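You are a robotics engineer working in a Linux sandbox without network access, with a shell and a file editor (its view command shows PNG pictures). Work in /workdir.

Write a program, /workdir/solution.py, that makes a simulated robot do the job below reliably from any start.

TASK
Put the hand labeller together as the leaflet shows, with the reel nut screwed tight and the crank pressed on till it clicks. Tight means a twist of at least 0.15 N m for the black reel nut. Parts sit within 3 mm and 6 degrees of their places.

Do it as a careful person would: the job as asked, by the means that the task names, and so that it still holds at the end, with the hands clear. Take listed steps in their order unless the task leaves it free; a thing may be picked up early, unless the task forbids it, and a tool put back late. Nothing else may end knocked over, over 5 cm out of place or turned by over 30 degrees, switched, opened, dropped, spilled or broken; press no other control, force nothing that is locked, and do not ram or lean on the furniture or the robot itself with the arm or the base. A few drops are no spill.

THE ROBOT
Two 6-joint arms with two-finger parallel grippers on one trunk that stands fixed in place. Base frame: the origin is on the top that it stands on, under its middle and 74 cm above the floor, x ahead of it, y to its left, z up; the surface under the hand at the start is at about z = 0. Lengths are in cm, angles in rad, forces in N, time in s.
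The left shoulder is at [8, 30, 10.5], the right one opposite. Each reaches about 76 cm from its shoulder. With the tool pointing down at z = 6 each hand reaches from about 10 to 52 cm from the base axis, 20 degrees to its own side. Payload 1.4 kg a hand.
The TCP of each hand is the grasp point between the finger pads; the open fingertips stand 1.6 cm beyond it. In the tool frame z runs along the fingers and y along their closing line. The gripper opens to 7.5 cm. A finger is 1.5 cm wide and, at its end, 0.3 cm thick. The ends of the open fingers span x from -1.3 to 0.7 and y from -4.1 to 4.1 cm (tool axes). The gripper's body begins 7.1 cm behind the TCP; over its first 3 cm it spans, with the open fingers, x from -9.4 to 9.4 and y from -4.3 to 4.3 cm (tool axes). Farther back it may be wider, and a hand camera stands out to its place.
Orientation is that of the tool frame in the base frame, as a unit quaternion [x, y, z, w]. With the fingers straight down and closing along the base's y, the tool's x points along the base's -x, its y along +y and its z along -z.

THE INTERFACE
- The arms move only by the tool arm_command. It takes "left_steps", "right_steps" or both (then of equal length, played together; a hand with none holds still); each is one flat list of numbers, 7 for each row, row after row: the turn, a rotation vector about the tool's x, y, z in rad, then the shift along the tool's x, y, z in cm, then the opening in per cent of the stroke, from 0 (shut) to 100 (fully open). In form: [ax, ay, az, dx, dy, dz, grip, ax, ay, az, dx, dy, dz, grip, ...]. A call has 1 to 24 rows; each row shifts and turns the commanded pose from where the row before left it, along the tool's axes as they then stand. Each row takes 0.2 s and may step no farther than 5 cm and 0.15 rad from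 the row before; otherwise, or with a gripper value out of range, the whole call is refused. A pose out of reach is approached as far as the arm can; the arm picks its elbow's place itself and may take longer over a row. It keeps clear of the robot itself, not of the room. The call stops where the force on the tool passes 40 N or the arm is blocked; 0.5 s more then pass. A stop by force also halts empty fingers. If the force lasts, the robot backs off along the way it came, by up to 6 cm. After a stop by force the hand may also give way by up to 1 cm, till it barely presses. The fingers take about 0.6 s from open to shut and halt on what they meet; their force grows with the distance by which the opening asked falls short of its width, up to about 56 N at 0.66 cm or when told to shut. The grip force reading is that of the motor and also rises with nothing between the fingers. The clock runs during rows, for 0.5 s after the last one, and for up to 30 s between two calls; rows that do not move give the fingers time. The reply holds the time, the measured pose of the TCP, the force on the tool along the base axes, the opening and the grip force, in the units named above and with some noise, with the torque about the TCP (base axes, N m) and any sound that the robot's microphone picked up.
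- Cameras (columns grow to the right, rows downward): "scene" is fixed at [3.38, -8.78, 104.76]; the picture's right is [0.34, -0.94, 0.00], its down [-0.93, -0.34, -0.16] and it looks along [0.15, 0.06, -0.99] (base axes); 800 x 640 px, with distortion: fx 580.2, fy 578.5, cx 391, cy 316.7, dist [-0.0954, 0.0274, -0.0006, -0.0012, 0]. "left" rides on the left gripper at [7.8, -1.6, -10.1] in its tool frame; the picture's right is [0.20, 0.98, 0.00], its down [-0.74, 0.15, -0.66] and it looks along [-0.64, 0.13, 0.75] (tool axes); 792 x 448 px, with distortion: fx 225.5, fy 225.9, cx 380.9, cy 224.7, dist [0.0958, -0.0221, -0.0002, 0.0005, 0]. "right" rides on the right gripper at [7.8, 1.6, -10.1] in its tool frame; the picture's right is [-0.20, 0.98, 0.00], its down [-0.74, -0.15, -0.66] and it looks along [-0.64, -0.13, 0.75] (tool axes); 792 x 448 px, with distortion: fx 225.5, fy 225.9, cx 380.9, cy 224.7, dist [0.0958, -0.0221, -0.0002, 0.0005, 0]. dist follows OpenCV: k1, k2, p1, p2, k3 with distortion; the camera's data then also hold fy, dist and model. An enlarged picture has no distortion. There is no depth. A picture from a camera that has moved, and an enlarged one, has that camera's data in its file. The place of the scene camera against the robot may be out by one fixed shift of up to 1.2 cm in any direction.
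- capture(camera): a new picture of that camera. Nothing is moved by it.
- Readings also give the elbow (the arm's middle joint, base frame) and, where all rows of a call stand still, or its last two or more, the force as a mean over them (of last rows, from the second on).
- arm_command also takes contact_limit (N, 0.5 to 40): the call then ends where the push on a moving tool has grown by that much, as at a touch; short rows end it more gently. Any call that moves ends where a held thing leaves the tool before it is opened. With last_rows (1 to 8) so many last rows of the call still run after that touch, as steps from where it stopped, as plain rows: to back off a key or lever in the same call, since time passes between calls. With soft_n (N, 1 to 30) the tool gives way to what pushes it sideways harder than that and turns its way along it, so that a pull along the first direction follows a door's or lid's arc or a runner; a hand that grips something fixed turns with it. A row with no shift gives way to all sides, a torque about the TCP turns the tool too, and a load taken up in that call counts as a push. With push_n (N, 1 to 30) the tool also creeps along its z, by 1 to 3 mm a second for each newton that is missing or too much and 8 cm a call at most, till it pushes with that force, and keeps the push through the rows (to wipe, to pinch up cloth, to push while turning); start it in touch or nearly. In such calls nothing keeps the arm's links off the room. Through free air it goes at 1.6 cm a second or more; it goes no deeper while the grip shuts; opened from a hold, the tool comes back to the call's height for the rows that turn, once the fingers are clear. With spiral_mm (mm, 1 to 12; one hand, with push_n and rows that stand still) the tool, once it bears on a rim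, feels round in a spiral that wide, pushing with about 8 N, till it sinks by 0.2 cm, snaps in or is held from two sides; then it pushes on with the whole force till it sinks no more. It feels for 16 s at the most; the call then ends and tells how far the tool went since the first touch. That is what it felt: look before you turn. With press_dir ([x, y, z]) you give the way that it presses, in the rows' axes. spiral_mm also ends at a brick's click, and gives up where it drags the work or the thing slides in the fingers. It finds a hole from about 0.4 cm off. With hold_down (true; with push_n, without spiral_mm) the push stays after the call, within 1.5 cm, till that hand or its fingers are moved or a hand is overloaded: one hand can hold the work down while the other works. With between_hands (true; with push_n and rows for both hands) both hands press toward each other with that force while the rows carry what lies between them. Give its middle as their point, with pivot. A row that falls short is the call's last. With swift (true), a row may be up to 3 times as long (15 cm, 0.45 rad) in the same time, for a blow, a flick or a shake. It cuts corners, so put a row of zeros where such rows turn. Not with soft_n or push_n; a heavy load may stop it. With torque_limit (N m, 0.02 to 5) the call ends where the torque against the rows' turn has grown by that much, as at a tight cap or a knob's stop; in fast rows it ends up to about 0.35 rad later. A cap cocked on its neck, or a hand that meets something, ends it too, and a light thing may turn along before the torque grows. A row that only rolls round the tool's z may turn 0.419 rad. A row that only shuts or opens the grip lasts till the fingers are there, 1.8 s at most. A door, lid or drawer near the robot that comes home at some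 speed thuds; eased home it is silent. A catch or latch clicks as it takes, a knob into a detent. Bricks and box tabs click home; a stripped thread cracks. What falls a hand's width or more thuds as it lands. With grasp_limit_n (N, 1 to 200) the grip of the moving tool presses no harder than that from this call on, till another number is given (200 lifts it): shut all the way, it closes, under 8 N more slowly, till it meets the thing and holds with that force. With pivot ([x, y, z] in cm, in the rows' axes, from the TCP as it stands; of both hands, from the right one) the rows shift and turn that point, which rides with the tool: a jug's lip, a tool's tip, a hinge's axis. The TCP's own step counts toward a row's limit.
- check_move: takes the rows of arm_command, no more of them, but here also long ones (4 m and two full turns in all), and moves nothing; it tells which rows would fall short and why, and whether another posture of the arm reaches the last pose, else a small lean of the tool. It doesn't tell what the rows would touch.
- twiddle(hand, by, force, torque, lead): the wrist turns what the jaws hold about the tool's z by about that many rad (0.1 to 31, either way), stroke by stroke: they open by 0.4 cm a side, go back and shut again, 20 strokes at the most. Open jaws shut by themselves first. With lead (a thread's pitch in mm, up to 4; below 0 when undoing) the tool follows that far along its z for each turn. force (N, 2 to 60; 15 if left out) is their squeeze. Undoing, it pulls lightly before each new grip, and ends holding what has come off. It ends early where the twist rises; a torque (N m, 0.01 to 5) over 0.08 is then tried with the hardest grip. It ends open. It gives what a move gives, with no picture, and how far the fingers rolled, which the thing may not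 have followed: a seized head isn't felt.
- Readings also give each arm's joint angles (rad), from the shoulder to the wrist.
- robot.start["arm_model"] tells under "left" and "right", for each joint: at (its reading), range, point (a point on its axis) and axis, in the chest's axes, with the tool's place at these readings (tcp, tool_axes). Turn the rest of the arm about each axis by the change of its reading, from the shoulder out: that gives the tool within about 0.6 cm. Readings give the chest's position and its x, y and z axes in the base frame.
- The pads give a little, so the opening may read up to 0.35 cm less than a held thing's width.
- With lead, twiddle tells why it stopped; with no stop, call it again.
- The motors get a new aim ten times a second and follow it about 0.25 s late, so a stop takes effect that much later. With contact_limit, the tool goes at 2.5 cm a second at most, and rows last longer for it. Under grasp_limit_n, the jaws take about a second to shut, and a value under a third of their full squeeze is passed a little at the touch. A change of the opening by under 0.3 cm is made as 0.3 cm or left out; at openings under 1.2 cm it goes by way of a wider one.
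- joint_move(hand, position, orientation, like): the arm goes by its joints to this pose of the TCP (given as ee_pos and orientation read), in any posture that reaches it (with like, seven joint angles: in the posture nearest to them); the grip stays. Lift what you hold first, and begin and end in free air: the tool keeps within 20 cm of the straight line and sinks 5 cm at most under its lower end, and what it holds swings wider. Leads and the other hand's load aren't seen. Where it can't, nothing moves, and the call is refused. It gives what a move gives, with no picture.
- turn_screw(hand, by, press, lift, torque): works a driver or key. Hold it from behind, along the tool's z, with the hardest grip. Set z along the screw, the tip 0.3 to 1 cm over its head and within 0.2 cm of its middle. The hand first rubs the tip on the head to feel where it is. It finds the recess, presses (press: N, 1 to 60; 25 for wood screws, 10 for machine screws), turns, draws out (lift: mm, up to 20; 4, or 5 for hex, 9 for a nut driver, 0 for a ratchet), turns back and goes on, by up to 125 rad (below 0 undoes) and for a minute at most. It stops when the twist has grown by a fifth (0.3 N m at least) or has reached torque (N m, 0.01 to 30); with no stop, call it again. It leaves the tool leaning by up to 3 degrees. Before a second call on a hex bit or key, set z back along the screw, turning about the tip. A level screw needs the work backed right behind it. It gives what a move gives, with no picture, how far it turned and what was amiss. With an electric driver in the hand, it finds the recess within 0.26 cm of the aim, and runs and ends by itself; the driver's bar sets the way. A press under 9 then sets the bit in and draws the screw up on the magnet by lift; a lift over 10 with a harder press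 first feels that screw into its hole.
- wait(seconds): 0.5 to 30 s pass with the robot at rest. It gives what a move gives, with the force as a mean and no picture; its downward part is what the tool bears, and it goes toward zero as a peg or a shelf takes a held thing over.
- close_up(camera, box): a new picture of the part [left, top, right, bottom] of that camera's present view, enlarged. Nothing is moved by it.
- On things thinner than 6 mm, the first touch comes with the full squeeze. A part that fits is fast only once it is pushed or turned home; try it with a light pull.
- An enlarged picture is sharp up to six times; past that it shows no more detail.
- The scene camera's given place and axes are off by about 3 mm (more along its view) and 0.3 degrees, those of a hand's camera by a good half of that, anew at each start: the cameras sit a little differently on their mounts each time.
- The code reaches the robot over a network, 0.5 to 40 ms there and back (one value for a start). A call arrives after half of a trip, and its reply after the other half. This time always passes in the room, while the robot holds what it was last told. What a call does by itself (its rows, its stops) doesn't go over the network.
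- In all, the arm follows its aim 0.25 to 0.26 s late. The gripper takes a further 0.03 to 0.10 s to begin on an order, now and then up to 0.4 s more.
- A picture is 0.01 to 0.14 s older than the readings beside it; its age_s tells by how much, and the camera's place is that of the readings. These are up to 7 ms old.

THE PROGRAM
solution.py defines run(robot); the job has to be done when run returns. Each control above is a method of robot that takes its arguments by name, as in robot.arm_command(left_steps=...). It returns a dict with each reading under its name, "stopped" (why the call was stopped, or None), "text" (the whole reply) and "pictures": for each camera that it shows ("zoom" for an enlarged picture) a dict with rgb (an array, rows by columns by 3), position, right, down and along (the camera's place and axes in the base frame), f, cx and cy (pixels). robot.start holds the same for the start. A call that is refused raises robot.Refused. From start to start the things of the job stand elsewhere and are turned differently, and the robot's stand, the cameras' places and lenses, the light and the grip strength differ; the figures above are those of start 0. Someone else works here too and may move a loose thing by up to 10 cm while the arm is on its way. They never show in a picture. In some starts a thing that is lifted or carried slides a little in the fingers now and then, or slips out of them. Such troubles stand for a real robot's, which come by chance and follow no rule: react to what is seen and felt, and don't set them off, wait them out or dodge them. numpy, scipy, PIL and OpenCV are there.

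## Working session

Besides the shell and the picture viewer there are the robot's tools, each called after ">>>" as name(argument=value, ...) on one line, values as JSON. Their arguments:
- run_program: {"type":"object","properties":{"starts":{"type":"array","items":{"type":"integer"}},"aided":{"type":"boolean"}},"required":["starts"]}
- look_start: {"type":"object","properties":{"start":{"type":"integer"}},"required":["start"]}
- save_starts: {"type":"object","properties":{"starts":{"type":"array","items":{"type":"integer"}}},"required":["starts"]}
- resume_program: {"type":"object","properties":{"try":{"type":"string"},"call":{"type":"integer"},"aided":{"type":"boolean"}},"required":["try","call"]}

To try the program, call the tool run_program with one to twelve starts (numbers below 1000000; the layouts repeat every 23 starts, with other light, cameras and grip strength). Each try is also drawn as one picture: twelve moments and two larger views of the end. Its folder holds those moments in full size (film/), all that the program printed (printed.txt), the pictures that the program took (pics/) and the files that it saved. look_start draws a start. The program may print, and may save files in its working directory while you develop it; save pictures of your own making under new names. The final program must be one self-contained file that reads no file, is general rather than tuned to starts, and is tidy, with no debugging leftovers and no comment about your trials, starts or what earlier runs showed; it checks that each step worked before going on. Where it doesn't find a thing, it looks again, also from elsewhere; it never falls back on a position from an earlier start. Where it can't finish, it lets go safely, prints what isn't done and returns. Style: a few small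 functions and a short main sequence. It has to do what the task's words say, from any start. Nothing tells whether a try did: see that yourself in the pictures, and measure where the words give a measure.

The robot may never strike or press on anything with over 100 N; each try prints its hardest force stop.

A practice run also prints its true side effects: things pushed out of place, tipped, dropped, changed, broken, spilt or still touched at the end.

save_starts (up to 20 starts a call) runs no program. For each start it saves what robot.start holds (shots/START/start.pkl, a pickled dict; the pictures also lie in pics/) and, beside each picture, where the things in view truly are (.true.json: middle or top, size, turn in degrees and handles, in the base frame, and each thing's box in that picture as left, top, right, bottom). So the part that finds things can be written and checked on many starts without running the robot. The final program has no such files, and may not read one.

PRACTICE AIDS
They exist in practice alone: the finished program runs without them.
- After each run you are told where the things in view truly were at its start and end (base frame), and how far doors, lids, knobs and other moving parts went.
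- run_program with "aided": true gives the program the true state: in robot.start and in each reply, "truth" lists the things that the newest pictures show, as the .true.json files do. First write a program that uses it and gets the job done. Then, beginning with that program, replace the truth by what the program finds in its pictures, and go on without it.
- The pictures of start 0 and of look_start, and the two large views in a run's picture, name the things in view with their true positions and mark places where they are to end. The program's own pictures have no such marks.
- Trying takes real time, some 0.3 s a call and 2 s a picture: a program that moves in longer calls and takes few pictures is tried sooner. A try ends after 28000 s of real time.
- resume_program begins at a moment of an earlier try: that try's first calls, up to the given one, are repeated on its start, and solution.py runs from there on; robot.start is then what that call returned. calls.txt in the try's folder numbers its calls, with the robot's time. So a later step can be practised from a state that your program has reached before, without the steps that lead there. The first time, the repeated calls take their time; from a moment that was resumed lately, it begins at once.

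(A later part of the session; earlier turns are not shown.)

```bash
cd /workdir/dev && cat a_geometry.py b_shapes.py b2_parts.py c_arm.py
```

```text
import contextlib
import copy
import functools
import itertools

import cv2
import numpy as np
from numpy.linalg import inv, norm
from scipy.ndimage import median_filter
from scipy.optimize import least_squares
from scipy.spatial import ConvexHull
from scipy.spatial.transform import Rotation

# ---------------------------------------------------------------- poses (4 x 4, cm and rad)

X, Y, Z = np.eye(3)
DEG = np.pi / 180
RANDOM = np.random.default_rng(1)


def pose(at=(0, 0, 0), turn=(0, 0, 0)):
    """Pose(s) from a place and a rotation vector."""
    at, turn = np.broadcast_arrays(np.array(at, float), np.array(turn, float))
    out = np.zeros(at.shape[:-1] + (4, 4))
    out[..., :3, :3] = Rotation.from_rotvec(turn.reshape(-1, 3).copy()).as_matrix().reshape(at.shape + (3,))
    out[..., :3, 3], out[..., 3, 3] = at, 1
    return out


def frame(x, y, z, at):
    out = np.eye(4)
    out[:3] = np.column_stack([x, y, z, at])
    return out


def spin(axis, angle):
    return pose(turn=np.multiply.outer(angle, axis))


def turn_of(p):
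    return Rotation.from_matrix(p[..., :3, :3]).as_rotvec()


def place(p, points):
    """Points carried by a pose."""
    return np.asarray(points) @ np.swapaxes(p[..., :3, :3], -1, -2) + (p[:3, 3] if p.ndim == 2 else p[..., None, :3, 3])


def nudge(p, step):
    """A pose turned about its own origin by step[:3] and shifted by step[3:], both along the outer axes."""
    out = pose(turn=step[:3]) @ p
    out[:3, 3] = p[:3, 3] + step[3:]
    return out


def gap(start, goal):
    """The step that nudges start onto goal."""
    return np.r_[turn_of(goal @ inv(start)), goal[:3, 3] - start[:3, 3]]


def unit(v):
    return v / np.maximum(norm(v, axis=-1, keepdims=True), 1e-9)


def angle_between(a, b):
    return np.arctan2(norm(np.cross(a, b), axis=-1), np.sum(a * b, axis=-1))


def levelled(p, height):
    """A pose with the same place and heading seen from above, but upright and at this height."""
    return pose((*p[:2, 3], height), np.arctan2(p[1, 0], p[0, 0]) * Z)


def within(p, points, half_x, half_y):
    """Which points lie over a level rectangle about a pose."""
    return (np.abs((points[..., :2] - p[:2, 3]) @ p[:2, :2]) < (half_x, half_y)).all(-1)


# ---------------------------------------------------------------- shapes

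class Solid:
    """A convex body; its edges count by weight in a fit. An inner one stands for a bore or a mark on another."""

    def __init__(self, points, weight=1.0, inner=False):
        self.points, self.weight, self.inner = np.array(points, float), weight, inner
        hull = ConvexHull(self.points)
        self.planes = np.unique(hull.equations.round(5), axis=0)
        face, corner = np.nonzero(hull.neighbors > np.arange(len(hull.simplices))[:, None])
        normals = hull.equations[np.stack([face, hull.neighbors[face, corner]], 1), :3]
        ends = np.stack([hull.simplices[face, (corner + k) % 3] for k in (1, 2)], 1)
        bend = angle_between(normals[:, 0], normals[:, 1])
        self.ends, self.normals, self.sharp = ends[bend > 0.01], normals[bend > 0.01], bend[bend > 0.01] > 50 * DEG
        self.middle = (self.points.min(0) + self.points.max(0)) / 2
        self.half, self.radius = np.ptp(self.points, axis=0) / 2, norm(self.points - self.middle, axis=1).max()

    def outline(self, eye, spacing):
        """Evenly spread points, with their directions, on the edges that show from eye."""
        facing = np.einsum("eki,ei->ek", self.normals, eye - self.points[self.ends[:, 0]]) > 0.05
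        ends = self.ends[(facing[:, 0] != facing[:, 1]) | (facing.all(1) & self.sharp)]
        start, span = self.points[ends[:, 0]], self.points[ends[:, 1]] - self.points[ends[:, 0]]
        length = norm(span, axis=1)
        count = np.floor(length / spacing + np.arange(len(ends)) * 0.618 % 1).astype(int)
        edge = np.repeat(np.arange(len(ends)), count)
        share = (np.arange(len(edge)) - (np.cumsum(count) - count)[edge] + 0.5) / count[edge]
        self.last = ends[edge], share  # DEV
        return start[edge] + share[:, None] * span[edge], unit(span[edge])

    def hides(self, points, eye, margin):
        """Which points lie behind this body, grown by margin, as seen from eye."""
        rays = eye - points
        near = norm(np.cross(self.middle - points, unit(rays)), axis=1) < self.radius + margin
        out = np.zeros(len(points), bool)
        depth = points[near] @ self.planes[:, :3].T + self.planes[:, 3] - margin
        rate = rays[near] @ self.planes[:, :3].T
        cross = -depth / np.where(np.abs(rate) < 1e-9, 1e-9, rate)
        out[near] = np.where(rate < 0, cross, 0).max(1, initial=0) < np.where(rate >= 0, cross, 1).min(1, initial=1)
        return out

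    def distance(self, points):
        return (points @ self.planes[:, :3].T + self.planes[:, 3]).max(-1)


def lathe(profile, at=(0, 0), sides=40, **looks):
    """A body of revolution about z from (radius, height) pairs."""
    a = np.arange(sides) * 2 * np.pi / sides
    return Solid([(at[0] + r * c, at[1] + r * s, z) for r, z in profile for c, s in zip(np.cos(a), np.sin(a))], **looks)


def drum(radius, low, high, at=(0, 0), **looks):
    return lathe([(radius, low), (radius, high)], at, **looks)


def bore(radius, low, high, at=(0, 0)):
    return drum(radius, low, high, at, inner=True)


def prism(corners, low, high, **looks):
    return Solid([(x, y, z) for z in (low, high) for x, y in corners], **looks)


def box(xs, ys, zs, rounding=0.0, **looks):
    corners = np.array(list(itertools.product(xs, ys, zs)), float)
    if not rounding:
        return Solid(corners, **looks)
    outward = np.sign(corners - corners.mean(0))
    ball = unit(np.array([d for d in itertools.product(range(4), repeat=3) if sum(d) == 3], float))
    return Solid((corners[:, None] + rounding * outward[:, None] * (ball - 1)).reshape(-1, 3), **looks)


def moved(shape, at):
    return [Solid(place(at, solid.points), solid.weight, solid.inner) for solid in shape]


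def gaps(balls, bodies, far=3.0):
    """The least distance, up to far, from balls (x, y, z, radius) to each solid of bodies (shape, pose)."""
    balls, out = balls.reshape(-1, 4), []
    for shape, at in bodies:
        local = place(inv(at), balls[:, :3])
        for solid in (s for s in shape if not s.inner):
            near = (np.abs(local - solid.middle) < solid.half + balls[:, 3:] + far).all(1)
            out.append((solid.distance(local[near]) - balls[near, 3]).min(initial=far))
    return np.array(out)


# ---------------------------------------------------------------- the labeller, its board and the leaflet

def pin(at, radius, top):
    return lathe([(radius, 1.2), (radius, top - 0.35), (radius - 0.12, top)], at, sides=20, weight=2.0)


def flanged(radius, thickness, boss, height, hole):
    return [drum(radius, 0, thickness), drum(boss, thickness, height), bore(hole, 0, height)]


def rounded(radius, low, high, rounding, at):
    corner = [(rounding * (1 - np.sin(a)), rounding * (1 - np.cos(a))) for a in np.linspace(0, np.pi / 2, 4)]
    return lathe([(radius - r, z) for r, rise in corner for z in (low + rise, high - rise)], at, sides=24)


def flip(height):
    return pose((0, 0, height), np.pi * X)


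BOARD_TOP, BASE_FOOT, BASE_TOP = 0.8, 1.1, 1.2
SPINDLE, DRUM_PIN, SPOOL_PIN, SLOT = (-7.8, 1.2), (6.8, 3.0), (0.0, 4.2), (3.6, -4.0)
ROLLER_PINS, NEST_PINS = ((0.4, -1.8), (-3.6, -5.2)), ((7.8, -4.8), (10.6, -4.8))
PLATE_STAND = pose((6, 11, BOARD_TOP))
SPINS = spin(Z, np.arange(24) * 15 * DEG)
ONLY = np.eye(4)[None]

BOARD = [box((-33, 33), (-15, 15), (0, BOARD_TOP)), box((3.8, 8.2), (10.2, 11.8), (BOARD_TOP, 1.6)),
         box((26.35, 27.15), (-1.5, 0.5), (BOARD_TOP, 2.0))]
BASE = [box((-13, 13), (-7.5, 7.5), (0, BASE_TOP), 0.15), drum(0.5, BASE_TOP, 4.9, SPINDLE, sides=20, weight=2.0),
        lathe([(0.4, 4.9), (0.4, 6.25), (0.28, 6.6)], SPINDLE, sides=20, weight=2.0), pin(DRUM_PIN, 0.5, 3.9),
        pin(SPOOL_PIN, 0.4, 4.5), *(pin(at, 0.3, 4.4) for at in ROLLER_PINS), *(pin(at, 0.3, 2.5) for at in NEST_PINS),
        box((1.6, 5.6), (-4.65, -3.35), (BASE_TOP, 2.27), weight=2.0),
        box((2.05, 5.15), (-4.2, -3.8), (BASE_TOP, 2.27), weight=2.0, inner=True)]
SURROUNDINGS = [Solid([(x, y, z) for x in (-27, 27) for y, z in ((17.4, 0), (36.4, 26.5), (40, 0))]),
                box((57, 90), (-70, 70), (0, 90)), box((-90, -60), (-70, 70), (0, 25))]


class Kind:
    """What is known of a kind of part, in its own frame (origin under its middle, z up as it is fitted).

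    colour is that of the first solid; the best of its grips comes first;
    rests are the turns (degrees about x and y) in which it can lie; twins are the poses that look alike.
    """

    def __init__(self, name, shape, colour, grips, rests, twins=SPINS):
        self.name, self.shape, self.colour, self.grips, self.twins = name, shape, np.array(colour, float), grips, twins
        self.points = np.vstack([solid.points for solid in shape if not solid.inner])
        self.middle = (self.points.min(0) + self.points.max(0)) / 2
        self.radius = norm(self.points - self.middle, axis=1).max()
        self.round = len(twins) >= len(SPINS)
        self.rests = [self.resting(x, y) for x, y in rests]
        self.tumbles = [self.resting(x, y) for x in range(0, 181 if self.round else 360, 26)
                        for y in ([0] if self.round else range(-78, 79, 26)) if x % 52 == 0 or abs(y) < 60]
        grid = np.stack(np.meshgrid(*(np.arange(low + 0.1, high, 0.3) for low, high in
                                      zip(self.points.min(0), self.points.max(0)))), -1).reshape(-1, 3)
        inside = [np.any([solid.distance(grid) < 0 for solid in shape if solid.inner == inner], 0) for inner in (False, True)]
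        self.filling = grid[inside[0] & ~inside[1]]

    def resting(self, about_x, about_y):
        """The pose in which the part, turned by so many degrees, lies over the origin."""
        turn = spin(X, about_x * DEG) @ spin(Y, about_y * DEG)
        return pose(-np.r_[place(turn, self.middle)[:2], place(turn, self.points)[:, 2].min()]) @ turn


def grip(point, width, headings=(0,), depths=(1.0, 1.3)):
    """A point to take between the pads, the width there, and the hand's headings (degrees) and distances from it."""
    return point, width, headings, depths


def either_way_up(twins, height):
    return np.concatenate([twins, flip(height) @ twins])


ROLLER = Kind("white roller", [drum(0.9, 0, 2.8), bore(0.33, 0, 2.8)], (245, 240, 215),
              [grip((0, 0, 1.6), 1.8)], [(0, 0), (90, 0)], either_way_up(SPINS, 2.8))
NEST = Kind("orange nest",
            [box((-2.2, 2.2), (-1.45, -0.05), (0, 1.6)), *(bore(0.35, 0, 1.6, (x, -0.75)) for x in (-1.4, 1.4)),
             *(prism([(0, -0.05), (0, 0.2), (1.2 * s, 1.45), (2.2 * s, 1.45), (2.2 * s, -0.05)], 0, 1.6) for s in (-1, 1))],
            (212, 126, 58), [grip((0, -0.2, 0.95), 4.4, [90, 270])], [(0, 0), (90, 0), (-90, 0), (0, 90), (0, -90)],
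            np.array([np.eye(4), pose((0, 0, 1.6), np.pi * Y)]))
PLATE = Kind("peel plate", [box((-1.5, 1.5), (-0.15, 0.15), (0, 3.4))], (170, 170, 160),
             [grip((0, 0, 2.5), 0.3), grip((0, 0, 2.7), 3.0, [90], (1.55, 1.85, 2.1))], [(90, 0), (0, 0)], either_way_up(SPINS[::12], 3.4))
HUB = Kind("grey hub", flanged(4.2, 0.3, 1.2, 2.6, 0.53), (140, 141, 133),
           [grip((0, 0, 1.6), 2.4)], [(0, 0), (142.5, 0), (180, 0)])
ROLL = Kind("label roll", [drum(2.9, 0, 2.2), bore(1.45, 0, 2.2), bore(1.25, 0, 2.2)], (232, 222, 180),
            [grip((0, 0, 1.15), 5.8)], [(0, 0), (90, 0)], either_way_up(SPINS, 2.2))
COVER = Kind("red cover", flanged(4.2, 0.26, 1.2, 1.4, 0.53), (190, 88, 76),
             [grip((0, 0, 1.15), 2.4)], [(0, 0), (180, 0)])
NUT = Kind("black nut", [drum(1.3, 0, 1.3), bore(0.43, 0, 1.3)], (60, 60, 56),
           [grip((0, 0, 0.9), 2.6)], [(0, 0), (90, 0)], either_way_up(SPINS, 1.3))
SPOOL = Kind("blue spool", flanged(2.6, 0.3, 1.1, 2.9, 0.43), (49, 80, 127),
             [grip((0, 0, 1.8), 2.2)], [(0, 0), (120, 0), (180, 0)])
DRUM = Kind("black drum", [drum(2.2, 0.1, 2.7), drum(1.2, 0, 2.8), lathe([(0.5, 2.8), (0.5, 3.65), (0.38, 4.0)], sides=20)],
            (51, 51, 47), [grip((0, 0, 3.5), 1.0), grip((0, 0, 1.5), 4.4)], [(0, 0), (90, 0), (144, 0)])
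CRANK = Kind("crank", [rounded(0.8, 1.8, 4.0, 0.3, (3.8, 0)), box((-1.1, 4.6), (-0.85, 0.85), (1.2, 1.7), 0.15),
                       drum(1.1, 0, 1.2), bore(0.53, 0, 1.2)], (55, 55, 52),
             [grip((0, 0, 0.85), 2.2, [0, 180]), grip((1.75, 0, 1.4), 5.7, [90, 270]), grip((3.8, 0, 3.0), 1.6, range(0, 360, 30))], [(94, 0), (-94, 0), (0, 0)], ONLY)
WOOD, GREEN, TABLE = np.array([(160, 145, 115), (82, 117, 80), (188, 184, 168)], float)


class Step:
    """A step of the leaflet: the part, its seat in the base's frame, and how far above that it meets what takes it."""

    def __init__(self, kind, over, height, entry):
        self.kind, self.seat, self.travel = kind, pose((*over, height)), entry - height


JOB = [*(Step(ROLLER, at, BASE_TOP, 4.4) for at in ROLLER_PINS), Step(NEST, (9.2, -4.05), BASE_TOP, 2.5),
       Step(PLATE, SLOT, BASE_TOP, 2.27), Step(HUB, SPINDLE, BASE_TOP, 6.6), Step(ROLL, SPINDLE, 1.5, 3.8),
       Step(COVER, SPINDLE, 3.8, 6.6), Step(NUT, SPINDLE, 5.95, 6.6), Step(SPOOL, SPOOL_PIN, BASE_TOP, 4.5),
       Step(DRUM, DRUM_PIN, BASE_TOP, 3.9), Step(CRANK, DRUM_PIN, 4.1, 5.2)]
NUT_SEAT, CRANK_SEAT = pose((*SPINDLE, 5.2)), pose((*DRUM_PIN, 4.0))


# ---------------------------------------------------------------- the arm's kinematics and bulk

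HANDS = ("left", "right")
SIDE = {"left": 1, "right": -1}
SHOULDER = {hand: np.array([6.0, 30.0 * side, 10.5]) for hand, side in SIDE.items()}
LINKS = [((0, 0, 0), Z), ((2, 0, 0), Y), ((0, 0, 26.4), Y), ((-6, 0, 24.5), Y), ((0, 0, 7.4), X), ((0, 0, 0), Z)]
MASSES = [(1, (0, 0, 13), 1.5), (2, (-5, 0, 13), 1.0), (3, (-2, 0, 4), 0.45), (4, (0, 0, 2), 0.4), (5, (1, 0, 7), 0.7)]
TOOL = pose((4.4, 0, 16.65))
LOWEST = np.array([-2.58, -1.53, 0.04, -1.536, -1.536, -2.059])
HIGHEST = np.array([2.58, 2.05, 3.05, 1.536, 1.536, 2.059])
STROKE = 7.5


def link_poses(hand, q):
    """The frames of the six joints and of the tool, for joint angles (... x 6)."""
    frames = [pose(SHOULDER[hand])]
    for k, (offset, axis) in enumerate(LINKS):
        frames.append(frames[-1] @ pose(offset, np.multiply.outer(q[..., k], axis)))
    return frames[1:] + [frames[-1] @ TOOL]


def joints_for(hand, tool, offsets=0.0):
    """Joint angles for tool pose(s), and how far (rad) they stay from every limit; below zero: out of reach."""
    wrist = (tool @ inv(TOOL))[..., :3, 3] - SHOULDER[hand]
    swing = np.arctan2(wrist[..., 1], wrist[..., 0])
    local = spin(Z, -swing) @ tool
    pitch = np.arctan2(local[..., 0, 2], local[..., 2, 2]) % (2 * np.pi)
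    yaw = -np.arcsin(np.clip(local[..., 1, 2], -1, 1))
    rest = spin(X, -yaw) @ spin(Y, -pitch) @ local
    out = np.hypot(wrist[..., 0], wrist[..., 1]) - 2 - 7.4 * np.sin(pitch)
    up = wrist[..., 2] - 7.4 * np.cos(pitch)
    upper, fore = 26.4, np.hypot(6, 24.5)
    cosine = (out ** 2 + up ** 2 - upper ** 2 - fore ** 2) / (2 * upper * fore)
    bend = np.arccos(np.clip(cosine, -1, 1))
    lift = np.arctan2(out, up) - np.arctan2(fore * np.sin(bend), upper + fore * np.cos(bend))
    elbow = bend + np.arctan2(6, 24.5)
    q = np.stack([swing, lift, elbow, pitch - lift - elbow, yaw, np.arctan2(rest[..., 1, 0], rest[..., 0, 0])], -1)
    return q, np.minimum(np.minimum(q - offsets - LOWEST, HIGHEST - q + offsets).min(-1), 2 * (0.97 - cosine))


def weight_torques(hand, q):
    """What the arm's own weight asks of joints two to five (N m)."""
    frames, torques = link_poses(hand, q), np.zeros(q.shape)
    for link, middle, mass in MASSES:
        for joint in range(1, link + 1):
            lever = (frames[link] @ np.r_[middle, 1])[..., :3] - frames[joint][..., :3, 3]
            torques[..., joint] += np.sum(np.cross(lever, -0.0981 * mass * Z) * (frames[joint][..., :3, :3] @ LINKS[joint][1]), -1)
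    return torques[..., 1:5]


def pointing(at, heading, lean=0.0):
    """Tool pose(s) with the fingers down, the camera behind them as seen along heading, leaning that way by lean."""
    return pose(at) @ spin(Z, heading) @ spin(Y, np.pi - lean)


def finger_shape(width):
    """Both fingers as the hand's camera sees them, in the tool's frame."""
    pad = [(x, y, z) for x, z in ((-0.57, 1.58), (0.52, 1.58), (1.1, -5.8), (-5.4, -5.8), (-1.96, 0)) for y in (0, 0.12)]
    knee = [(x, y, -1.14) for x in (0.71, -2.4) for y in (0.12, 0.61)]
    tip = [(x, y, z) for x, z in ((-0.55, 1.58), (0.5, 1.58), (-1.76, 0)) for y in (0.12, 0.29)]
    root = [(x, y, z) for x in (-4.9, 1.08) for y in (0.12, 2.35) for z in (-5.8, -6.5)]
    fingers = [Solid(np.add(points, (0, width / 2 + 0.015, 0)) * (1, side, 1), weight)
               for side in (1, -1) for points, weight in ((pad, 1), (tip + knee, 1), (knee + root, 0))]
    return fingers + [box((-9, 1.3), (-4.6, 4.6), (-10, -6.7), weight=0)]


def hand_balls(width, side):
    """Balls (x, y, z, radius) that fill the gripper and its camera, in the tool's frame."""
    balls = []
    for z in (1.58, 1.1, 0.6, 0, -0.7, -1.5, -2.4, -3.4, -4.4, -5.3, -6.2):
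        back = np.interp(z, (-6.2, -5.3, -3.6, 0, 1.58), (-8, -6, -4.2, -2, -0.6))
        front, thick = np.interp(z, (-5.8, 1.58), (1.1, 0.6)), np.interp(z, (-5.9, -1.15, 1.58), (2.3, 0.6, 0.3))
        radius = 0.07 * (1.58 - z)
        for x in np.linspace(back, front, 2 + int((front - back) / (0.45 + 2 * radius))):
            balls += [(x, s * (width / 2 + y), z, radius) for s in (1, -1) for y in (radius, thick)]
    balls += [(x, y, -8.4, 1.8) for x in np.linspace(-8.2, 0, 5) for y in np.linspace(-3.3, 3.3, 4)]
    balls += [(x, y, -6.1, 0.8) for x in (-9.2, -7.8) for y in np.linspace(-3.8, 3.8, 7)]
    balls += [(-4.4, 0, -12, 3.4), (-8.3, 0, -11.8, 2.4), (1.5, -0.6 * side, -12.3, 1.2), (4.8, -1.1 * side, -11.6, 1.2)]
    return np.array(balls + [(8.3, -1.6 * side, -10.7, 2.0)])


def carried(poses, balls):
    """Balls carried by each of several poses."""
    points = place(poses, balls[:, :3])
    return np.concatenate([points, np.broadcast_to(balls[:, 3:], points.shape[:-1] + (1,))], -1)


def arm_balls(frames):
    """Balls that fill the upper arm, and balls that fill the forearm and wrist, for link_poses' frames."""
    upper = carried(frames[1], np.array([(0, 2, 0, 3.8), (0, -2, 0, 3.8)] + [(0, 0, z, 3.9) for z in range(3, 28, 3)]))
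    fore = carried(frames[2], np.array([(-6, 0, z, 4.5) for z in np.linspace(2, 24.5, 7)]))
    return upper, np.concatenate([fore, carried(frames[3], np.array([(0, 0, 3.5, 4.8), (0, 0, 7.4, 4.6)]))], -2)


STAND = [drum(5.0, 0, 2.5, sides=12), drum(2.5, 0, 90, sides=12),
         *(drum(4.2, 0, 8, SHOULDER[hand][:2], sides=12) for hand in HANDS),
         *(box((2.4, 9.6), np.add(SHOULDER[hand][1], (-10, 10)), (0, 0.5)) for hand in HANDS)]
```

```bash
cd /workdir/dev && cat d_vision.py e_finding.py
```

```text
# ---------------------------------------------------------------- fitting shapes to pictures

class View:
    """An enlarged (undistorted) picture with its camera's pose, and the bodies that may hide things in it."""

    def __init__(self, picture, camera=None, screens=()):
        self.camera = camera_pose(picture) if camera is None else camera
        self.f, self.centre = picture["f"], np.array([picture["cx"], picture["cy"]])
        self.image, self.screens = picture["rgb"].astype(np.float32), list(screens)
        self.size = np.array(self.image.shape[1::-1])
        self.slopes = {}

    def behind(self, screens):
        """The same view with more bodies that may hide things."""
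        view = copy.copy(self)
        view.screens = self.screens + screens
        return view

    def project(self, points):
        local = place(inv(self.camera), points)
        return self.f * local[..., :2] / np.maximum(local[..., 2:], 1e-3) + self.centre

    def scale(self, at):
        """Pixels per cm at a pose."""
        return self.f / norm(at[:3, 3] - self.camera[:3, 3])

    def ray(self, pixels):
        flat = (np.asarray(pixels, float) - self.centre) / self.f
        return np.concatenate([flat, np.ones_like(flat[..., :1])], -1) @ self.camera[:3, :3].T

    def on_level(self, pixels, height):
        ray = self.ray(pixels)
        return self.camera[:3, 3] + ray * (height - self.camera[2, 3]) / ray[..., 2:]

    def holds(self, pixels, border=3):
        return ((pixels > border) & (pixels < self.size - 1 - border)).all(-1)

    def edge_strength(self, pixels, normals, level):
        """Colour change across the normals at pixels (points x steps x 2), in units of the picture's grain."""
        if level not in self.slopes:
            image = self.image
            for _ in range(level):
                image = cv2.pyrDown(image)
            image = cv2.GaussianBlur(image, (0, 0), 0.8)
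            gx, gy = cv2.Sobel(image, -1, 1, 0), cv2.Sobel(image, -1, 0, 1)
            self.slopes[level] = gx, gy, np.median(norm(gx[::3, ::3], axis=2)) + 1.5
        gx, gy, grain = self.slopes[level]
        at = (pixels / 2 ** level).astype(np.float32)
        gx, gy = (cv2.remap(g, at, None, cv2.INTER_LINEAR) for g in (gx, gy))
        nx, ny = normals.T[:, :, None, None].astype(np.float32)
        across, along = norm(gx * nx + gy * ny, axis=2), norm(gy * nx - gx * ny, axis=2)
        return np.maximum(across - along, 0) * self.holds(pixels) / grain


def camera_pose(picture):
    axes = Rotation.from_matrix(np.column_stack([picture["right"], picture["down"], picture["along"]]))
    return pose(picture["position"], axes.as_rotvec())


def enlarge(robot, name, camera, points=None):
    """An enlarged picture of the part of a camera's view that holds these points, or of all of it."""
    lens = robot.start["pictures"][name]
    size = np.array(lens["rgb"].shape[1::-1])
    low, high = np.zeros(2), size
    if points is not None:
        local = place(inv(camera), points)
        flat = np.clip(local[:, :2] / np.maximum(local[:, 2:], 0.1), -1.6, 1.6)
        square = np.sum(flat ** 2, 1, keepdims=True)
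        pixels = flat * (1 + lens["dist"][0] * square + lens["dist"][1] * square ** 2) * lens["f"] + (lens["cx"], lens["cy"])
        low, high = np.clip(pixels.min(0), 0, size), np.clip(pixels.max(0), 0, size)
    half = size / 2 * np.clip(1.1 * ((high - low) / size).max(), 1 / 6, 1)
    middle = np.clip((low + high) / 2, half, size - half)
    return robot.close_up(camera=name, box=[int(v) for v in np.r_[middle - half, middle + half]])["pictures"]["zoom"]


def around(middle, radius):
    return middle + radius * np.vstack([np.eye(3), -np.eye(3)])


def contour(view, shape, at, spacing):
    """The visible edge points of a shape at a pose: places and directions in its own frame, and weights."""
    eye = place(inv(at), view.camera[:3, 3])
    found = [solid.outline(eye, spacing * min(1.0, solid.radius ** 0.5) if solid.weight else np.inf) for solid in shape]
    points, tangents = (np.concatenate(part) for part in zip(*found))
    owner = np.repeat(np.arange(len(shape)), [len(p) for p, _ in found])
    world = place(at, points)
    keep = view.holds(view.project(world)) & (norm(np.cross(tangents, unit(eye - points)), axis=1) > 0.15)
    for index, solid in enumerate(shape):
        keep &= ~solid.hides(points, eye, -0.01) | (owner == index)
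    for solids, where, margin in view.screens:
        back = inv(where)
        for solid in solids:
            keep &= ~solid.hides(place(back, world), place(back, view.camera[:3, 3]), margin)
    view.last = owner[keep], np.concatenate([s.last[0] for s in shape])[keep], np.concatenate([s.last[1] for s in shape])[keep]  # DEV
    return points[keep], tangents[keep], np.array([solid.weight for solid in shape])[owner[keep]]


class Matches:
    """The picture's edges found within reach (cm) across a shape's contour."""

    STEPS = np.arange(-9, 10)

    def __init__(self, view, shape, at, reach, spacing):
        self.view = view
        self.points, tangents, self.weights = contour(view, shape, at, spacing)
        world = place(at, self.points)
        self.pixels = view.project(world)
        along = unit(view.project(world + 0.01 * tangents @ at[:3, :3].T) - self.pixels)
        self.normals = along[:, ::-1] * [1, -1]
        self.offsets = self.strength = np.zeros((len(world), len(self.STEPS) - 2))
        self.stride = 1.0
        if len(world):
            self.stride = max(0.7, reach * view.f / np.median(norm(world - view.camera[:3, 3], axis=1)) / 8)
            line = self.pixels[:, None] + self.stride * self.STEPS[:, None] * self.normals[:, None]
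            s = view.edge_strength(line, self.normals, int(np.clip(np.log2(self.stride) + 0.2, 0, 4)))
            before, here, after = s[:, :-2], s[:, 1:-1], s[:, 2:]
            self.offsets = self.stride * (self.STEPS[1:-1] + 0.5 * (before - after) / np.minimum(before - 2 * here + after, -1e-6))
            self.strength = ((here > before) & (here >= after)) * here ** 2 / (here ** 2 + 25)
            self.strength *= np.sqrt(here / (here.max(1, keepdims=True) + 1e-6))

    def pull(self, at, width):
        """Per point: the way (pixels) to the likely edge, the trust in it, and how a step of the pose moves it."""
        world = place(at, self.points)
        shift = np.sum((self.view.project(world) - self.pixels) * self.normals, 1)
        miss = self.offsets - shift[:, None]
        chance = self.strength * np.exp(-0.5 * (miss / (width * self.stride)) ** 2)
        total = chance.sum(1)
        local = place(inv(self.view.camera), world)
        slope = np.column_stack([self.normals, -np.sum(self.normals * local[:, :2], 1) / local[:, 2]])
        slope = (self.view.f / local[:, 2:] * slope) @ self.view.camera[:3, :3].T
        jacobian = np.hstack([np.cross(world - at[:3, 3], slope), slope])
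        return (chance * miss).sum(1) / (total + 1e-9), total / (total + 0.15), jacobian


class Fit:
    """A fitted pose with its covariance, and the share (score) of the contour's weight that lies on edges."""

    def __init__(self, at, cov, score, seen):
        self.at, self.cov, self.score, self.seen = at, cov, score, seen


def fit(views, shape, prior, cov, reaches, start=None, spacing=None):
    """The pose near prior that lays the shape's contour on the edges of the pictures."""
    at, belief = (prior if start is None else start), inv(cov)
    for reach in reaches:
        matches = [Matches(view, shape, at, reach, spacing or min(0.3, 12 / view.scale(at))) for view in views]
        for width in (4, 3, 2, 1.5, 1, 0.8, 0.8):
            information, wanted = belief.copy(), belief @ gap(at, prior)
            for match in matches:
                miss, trust, jacobian = match.pull(at, width)
                weighted = jacobian.T * (0.1 * trust * match.weights / (width * match.stride) ** 2)
                information += weighted @ jacobian
                wanted += weighted @ miss
            at = nudge(at, np.linalg.solve(information, wanted))
    seen = sum(match.weights.sum() for match in matches)
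    found = sum(match.pull(at, 0.8)[1] @ match.weights for match in matches)
    return Fit(at, inv(information), found / (seen + 1e-6), seen)


def spread(turn, shift, lever=np.zeros(3)):
    """A covariance from the spreads of turn (rad) and shift (cm), each one number or three, of a point at lever."""
    carry = np.eye(6)
    carry[3:, :3] = np.cross(lever, np.eye(3)).T
    return carry @ np.diag(np.r_[np.ones(3) * turn, np.ones(3) * shift] ** 2) @ carry.T


def best_fit(views, shape, priors, cov, reaches, keep=3, jitters=0):
    """Fit roughly from each of several poses, and from random ones about them, then finely from the best."""
    steps = np.vstack([np.zeros(6), 0.7 * RANDOM.multivariate_normal(np.zeros(6), cov, jitters)])
    spacing = np.clip(30 / views[0].scale(priors[0]), 0.2, max(0.4, max(solid.radius for solid in shape) / 15))
    rough = [(fit(views, shape, prior, cov, reaches[:1], nudge(prior, step), spacing), prior) for prior in priors for step in steps]
    rough.sort(key=lambda pair: -pair[0].score)
    return max((fit(views, shape, prior, cov, reaches[1:], first.at) for first, prior in rough[:keep]), key=lambda f: f.score)


# ---------------------------------------------------------------- finding things by their colour

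def likeness(colours, colour, darker=0.3, brighter=0.25, tint=0.06):
    """How well (0 to 1) colours match a colour, given how much darker, brighter or tinted they may look."""
    seen, wanted = np.log(colours + 15), np.log(colour + 15)
    bright = (seen - wanted).mean(-1)
    hue = norm(seen - wanted - bright[..., None], axis=-1) / (tint * (1 + 6 * np.std(wanted, axis=-1) * 3 ** 0.5))
    return np.exp(-0.5 * (hue ** 2 + (bright / np.where(bright < 0, darker, brighter)) ** 2))


class Map:
    """A picture redrawn as the table seen from straight above, without what the robot (balls) hides."""

    CELL, LEVEL = 0.25, 1.6
    GRID = np.stack(np.meshgrid(np.arange(-4, 64, CELL), np.arange(-60, 60, CELL), LEVEL, indexing="ij"), -1)[:, :, 0]

    def __init__(self, view, balls):
        self.view = view
        hidden = np.zeros(view.image.shape[:2], np.uint8)
        for ball in balls[place(inv(view.camera), balls[:, :3])[:, 2] > balls[:, 3] + 1]:
            radius = (ball[3] + 0.8) * view.f / norm(ball[:3] - view.camera[:3, 3])
            cv2.circle(hidden, view.project(ball[:3]).astype(int).tolist(), int(radius), 1, -1)
        pixels = view.project(self.GRID).astype(np.float32)
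        self.shown = view.holds(pixels) & (cv2.remap(hidden, pixels, None, cv2.INTER_NEAREST) == 0)
        self.colours = cv2.remap(view.image, pixels, None, cv2.INTER_LINEAR) + 1

    def slab(self, tint, half_x, half_y, headings, height):
        """The pose of the rectangle within whose rim a tint (weights of log red, green, blue) stands out most."""
        tinted = np.log(self.colours + 15) @ tint
        tinted = np.where(self.shown, np.clip(tinted - np.median(tinted[self.shown]), -0.25, 0.25), 0).astype(np.float32)
        reach = int((np.hypot(half_x, half_y) + 3) / self.CELL)
        cells = np.stack(np.mgrid[-reach:reach + 1, -reach:reach + 1], -1) * self.CELL
        found = []
        for heading in headings:
            core, inner, outer = (within(spin(Z, heading), cells, half_x + d, half_y + d) for d in (-2, 0, 2))
            kernel = (inner & ~core) / (inner & ~core).sum() - (outer & ~inner) / (outer & ~inner).sum()
            match = cv2.filter2D(tinted, -1, kernel, borderType=cv2.BORDER_CONSTANT)
            found.append((match.max(), *self.GRID[np.unravel_index(match.argmax(), match.shape)][:2], heading))
        _, x, y, heading = max(found)
        return pose((x, y, height), heading * Z)

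    def balance(self, board, base):
        """Take the light's colour and unevenness out, and leave out the leaflet and the robot's stand."""
        ground = np.where(within(board, self.GRID, 33, 15)[..., None], WOOD, TABLE)
        ground[within(base, self.GRID, 13, 7.5)] = GREEN
        self.shown &= ~within(board @ pose((0, 40, 0)), self.GRID, 25, 23) & (norm(self.GRID[..., :2], axis=2) > 5.5)
        self.shown &= within(board, self.GRID, 54, 35)
        for shoulder in SHOULDER.values():
            self.shown &= ~within(pose(shoulder), self.GRID, 4, 10.5)
        light = self.colours / ground
        light[~self.shown] = np.median(light[self.shown], axis=0) if self.shown.any() else 1
        self.colours /= cv2.resize(median_filter(light[3::6, 3::6], (13, 13, 1)), self.shown.shape[::-1])
        bare = likeness(self.colours, ground, 0.1, 0.06, 0.03)
        rim = within(board, self.GRID, 34, 16) & ~within(board, self.GRID, 32, 14)
        bare[rim] = np.maximum(*(likeness(self.colours[rim], colour, 0.1, 0.06, 0.03) for colour in (WOOD, TABLE)))
        self.odd = (1 - bare) * self.shown

    def spots(self, kind, taken, most=6):
        """Places, the likeliest first, where a patch of the kind's colour and size stands out on all sides."""
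        like = likeness(self.colours, kind.colour) * self.odd
        size = kind.shape[0].half[0] / self.CELL
        disc = cv2.getStructuringElement(cv2.MORPH_ELLIPSE, (2 * int(size) + 1,) * 2)
        rim = cv2.GaussianBlur(like + 0.3 * ~self.shown, (0, 0), 0.2 * size)
        ring = [np.roll(rim, ((1.3 * size + 3) * way[:2, 0]).round().astype(int), (0, 1)) for way in SPINS[::2]]
        contrast = cv2.filter2D(like, -1, disc / disc.sum()) - np.percentile(ring, 70, axis=0)
        for middle, radius in taken:
            contrast[norm(self.GRID - self.view.on_level(self.view.project(middle), self.LEVEL), axis=2) < radius] = 0
        while most and contrast.max() > 0.06:
            spot = self.GRID[np.unravel_index(contrast.argmax(), contrast.shape)]
            contrast[norm(self.GRID - spot, axis=2) < kind.shape[0].radius + 1] = 0
            most -= 1
            yield spot

    def cells(self, points):
        cells = (self.view.on_level(self.view.project(points), self.LEVEL) - self.GRID[0, 0])[:, :2] / self.CELL
        return tuple(np.clip(cells.round().astype(int), 0, np.array(self.shown.shape) - 1).T)

    def shows(self, point):
        return self.shown[self.cells(around(point, 1.5))].all()

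    def agreement(self, kind, at):
        """How well the colours within the outline of a part's first solid match the part."""
        solid = kind.shape[0]
        cells = self.cells(place(at, solid.middle + 0.7 * (solid.points - solid.middle)))
        return (likeness(self.colours[cells], kind.colour) * self.odd[cells]).mean()


def identify(view, kind, spot, ground, rests, effort):
    """The best fit of a part, resting in any of these ways, that shows its first solid at spot."""
    fits = []
    for rest in rests:
        upright = kind.round and abs(rest[2, 2]) > 0.99
        poses = SPINS[:1 if upright else None:2] @ rest
        middles = place(poses, kind.shape[0].middle[None])[:, 0]
        poses[:, :3, 3] += view.on_level(view.project(spot), ground + middles[0, 2]) - middles
        off = 0.3 + 0.2 * kind.shape[0].radius
        cov = spread((0.18, 0.18, 0.3), (off, off, 0.4))
        fits.append(best_fit([view], kind.shape, poses, cov, (1.5 * off, 0.5, 0.25, 0.12), 4, effort * (12 if upright else 1)))
    return max(fits, key=lambda f: f.score + 0.07 * (f is fits[0]))


def unspun(kind, at, like):
    """A round part's pose, turned about its own axis to be most like another."""
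    turn = inv(at) @ like
    return at @ spin(Z, kind.round * np.arctan2(turn[1, 0] - turn[0, 1], turn[0, 0] + turn[1, 1]))


def laid_flat(kind, at, ground):
    """The pose nearest to at in which a part rests on a level surface."""
    ups = np.array([(rest @ twin)[2, :3] for rest in kind.rests for twin in kind.twins]) @ at[:3, :3].T
    up = ups[ups[:, 2].argmax()]
    flat = spin(unit(np.cross(up, Z)), angle_between(up, Z)) @ at
    flat[:2, 3] += (place(at, kind.middle) - place(flat, kind.middle))[:2]
    flat[2, 3] += ground - place(flat, kind.points)[:, 2].min()
    return flat


def track(views, kind, at, cov):
    """Fit a part in one view after the other; the score is that of the last."""
    for view in views:
        reach = np.clip(np.trace(cov[3:, 3:]) ** 0.5 + kind.radius * np.trace(cov[:3, :3]) ** 0.5 / 3, 0.25, 1.2)
        found = best_fit([view], kind.shape, [at], cov, np.geomspace(reach, 0.07, 4), jitters=int(15 * reach))
        at = found.at = unspun(kind, found.at, at)
        cov = found.cov + spread(0.2 * DEG, (0.05, 0.05, 0.025))
    return found


def likelier(plain, free):
    """The fit with the tighter prior, unless the other is clearly better."""
    return plain if plain.score > free.score - 0.06 else free
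```

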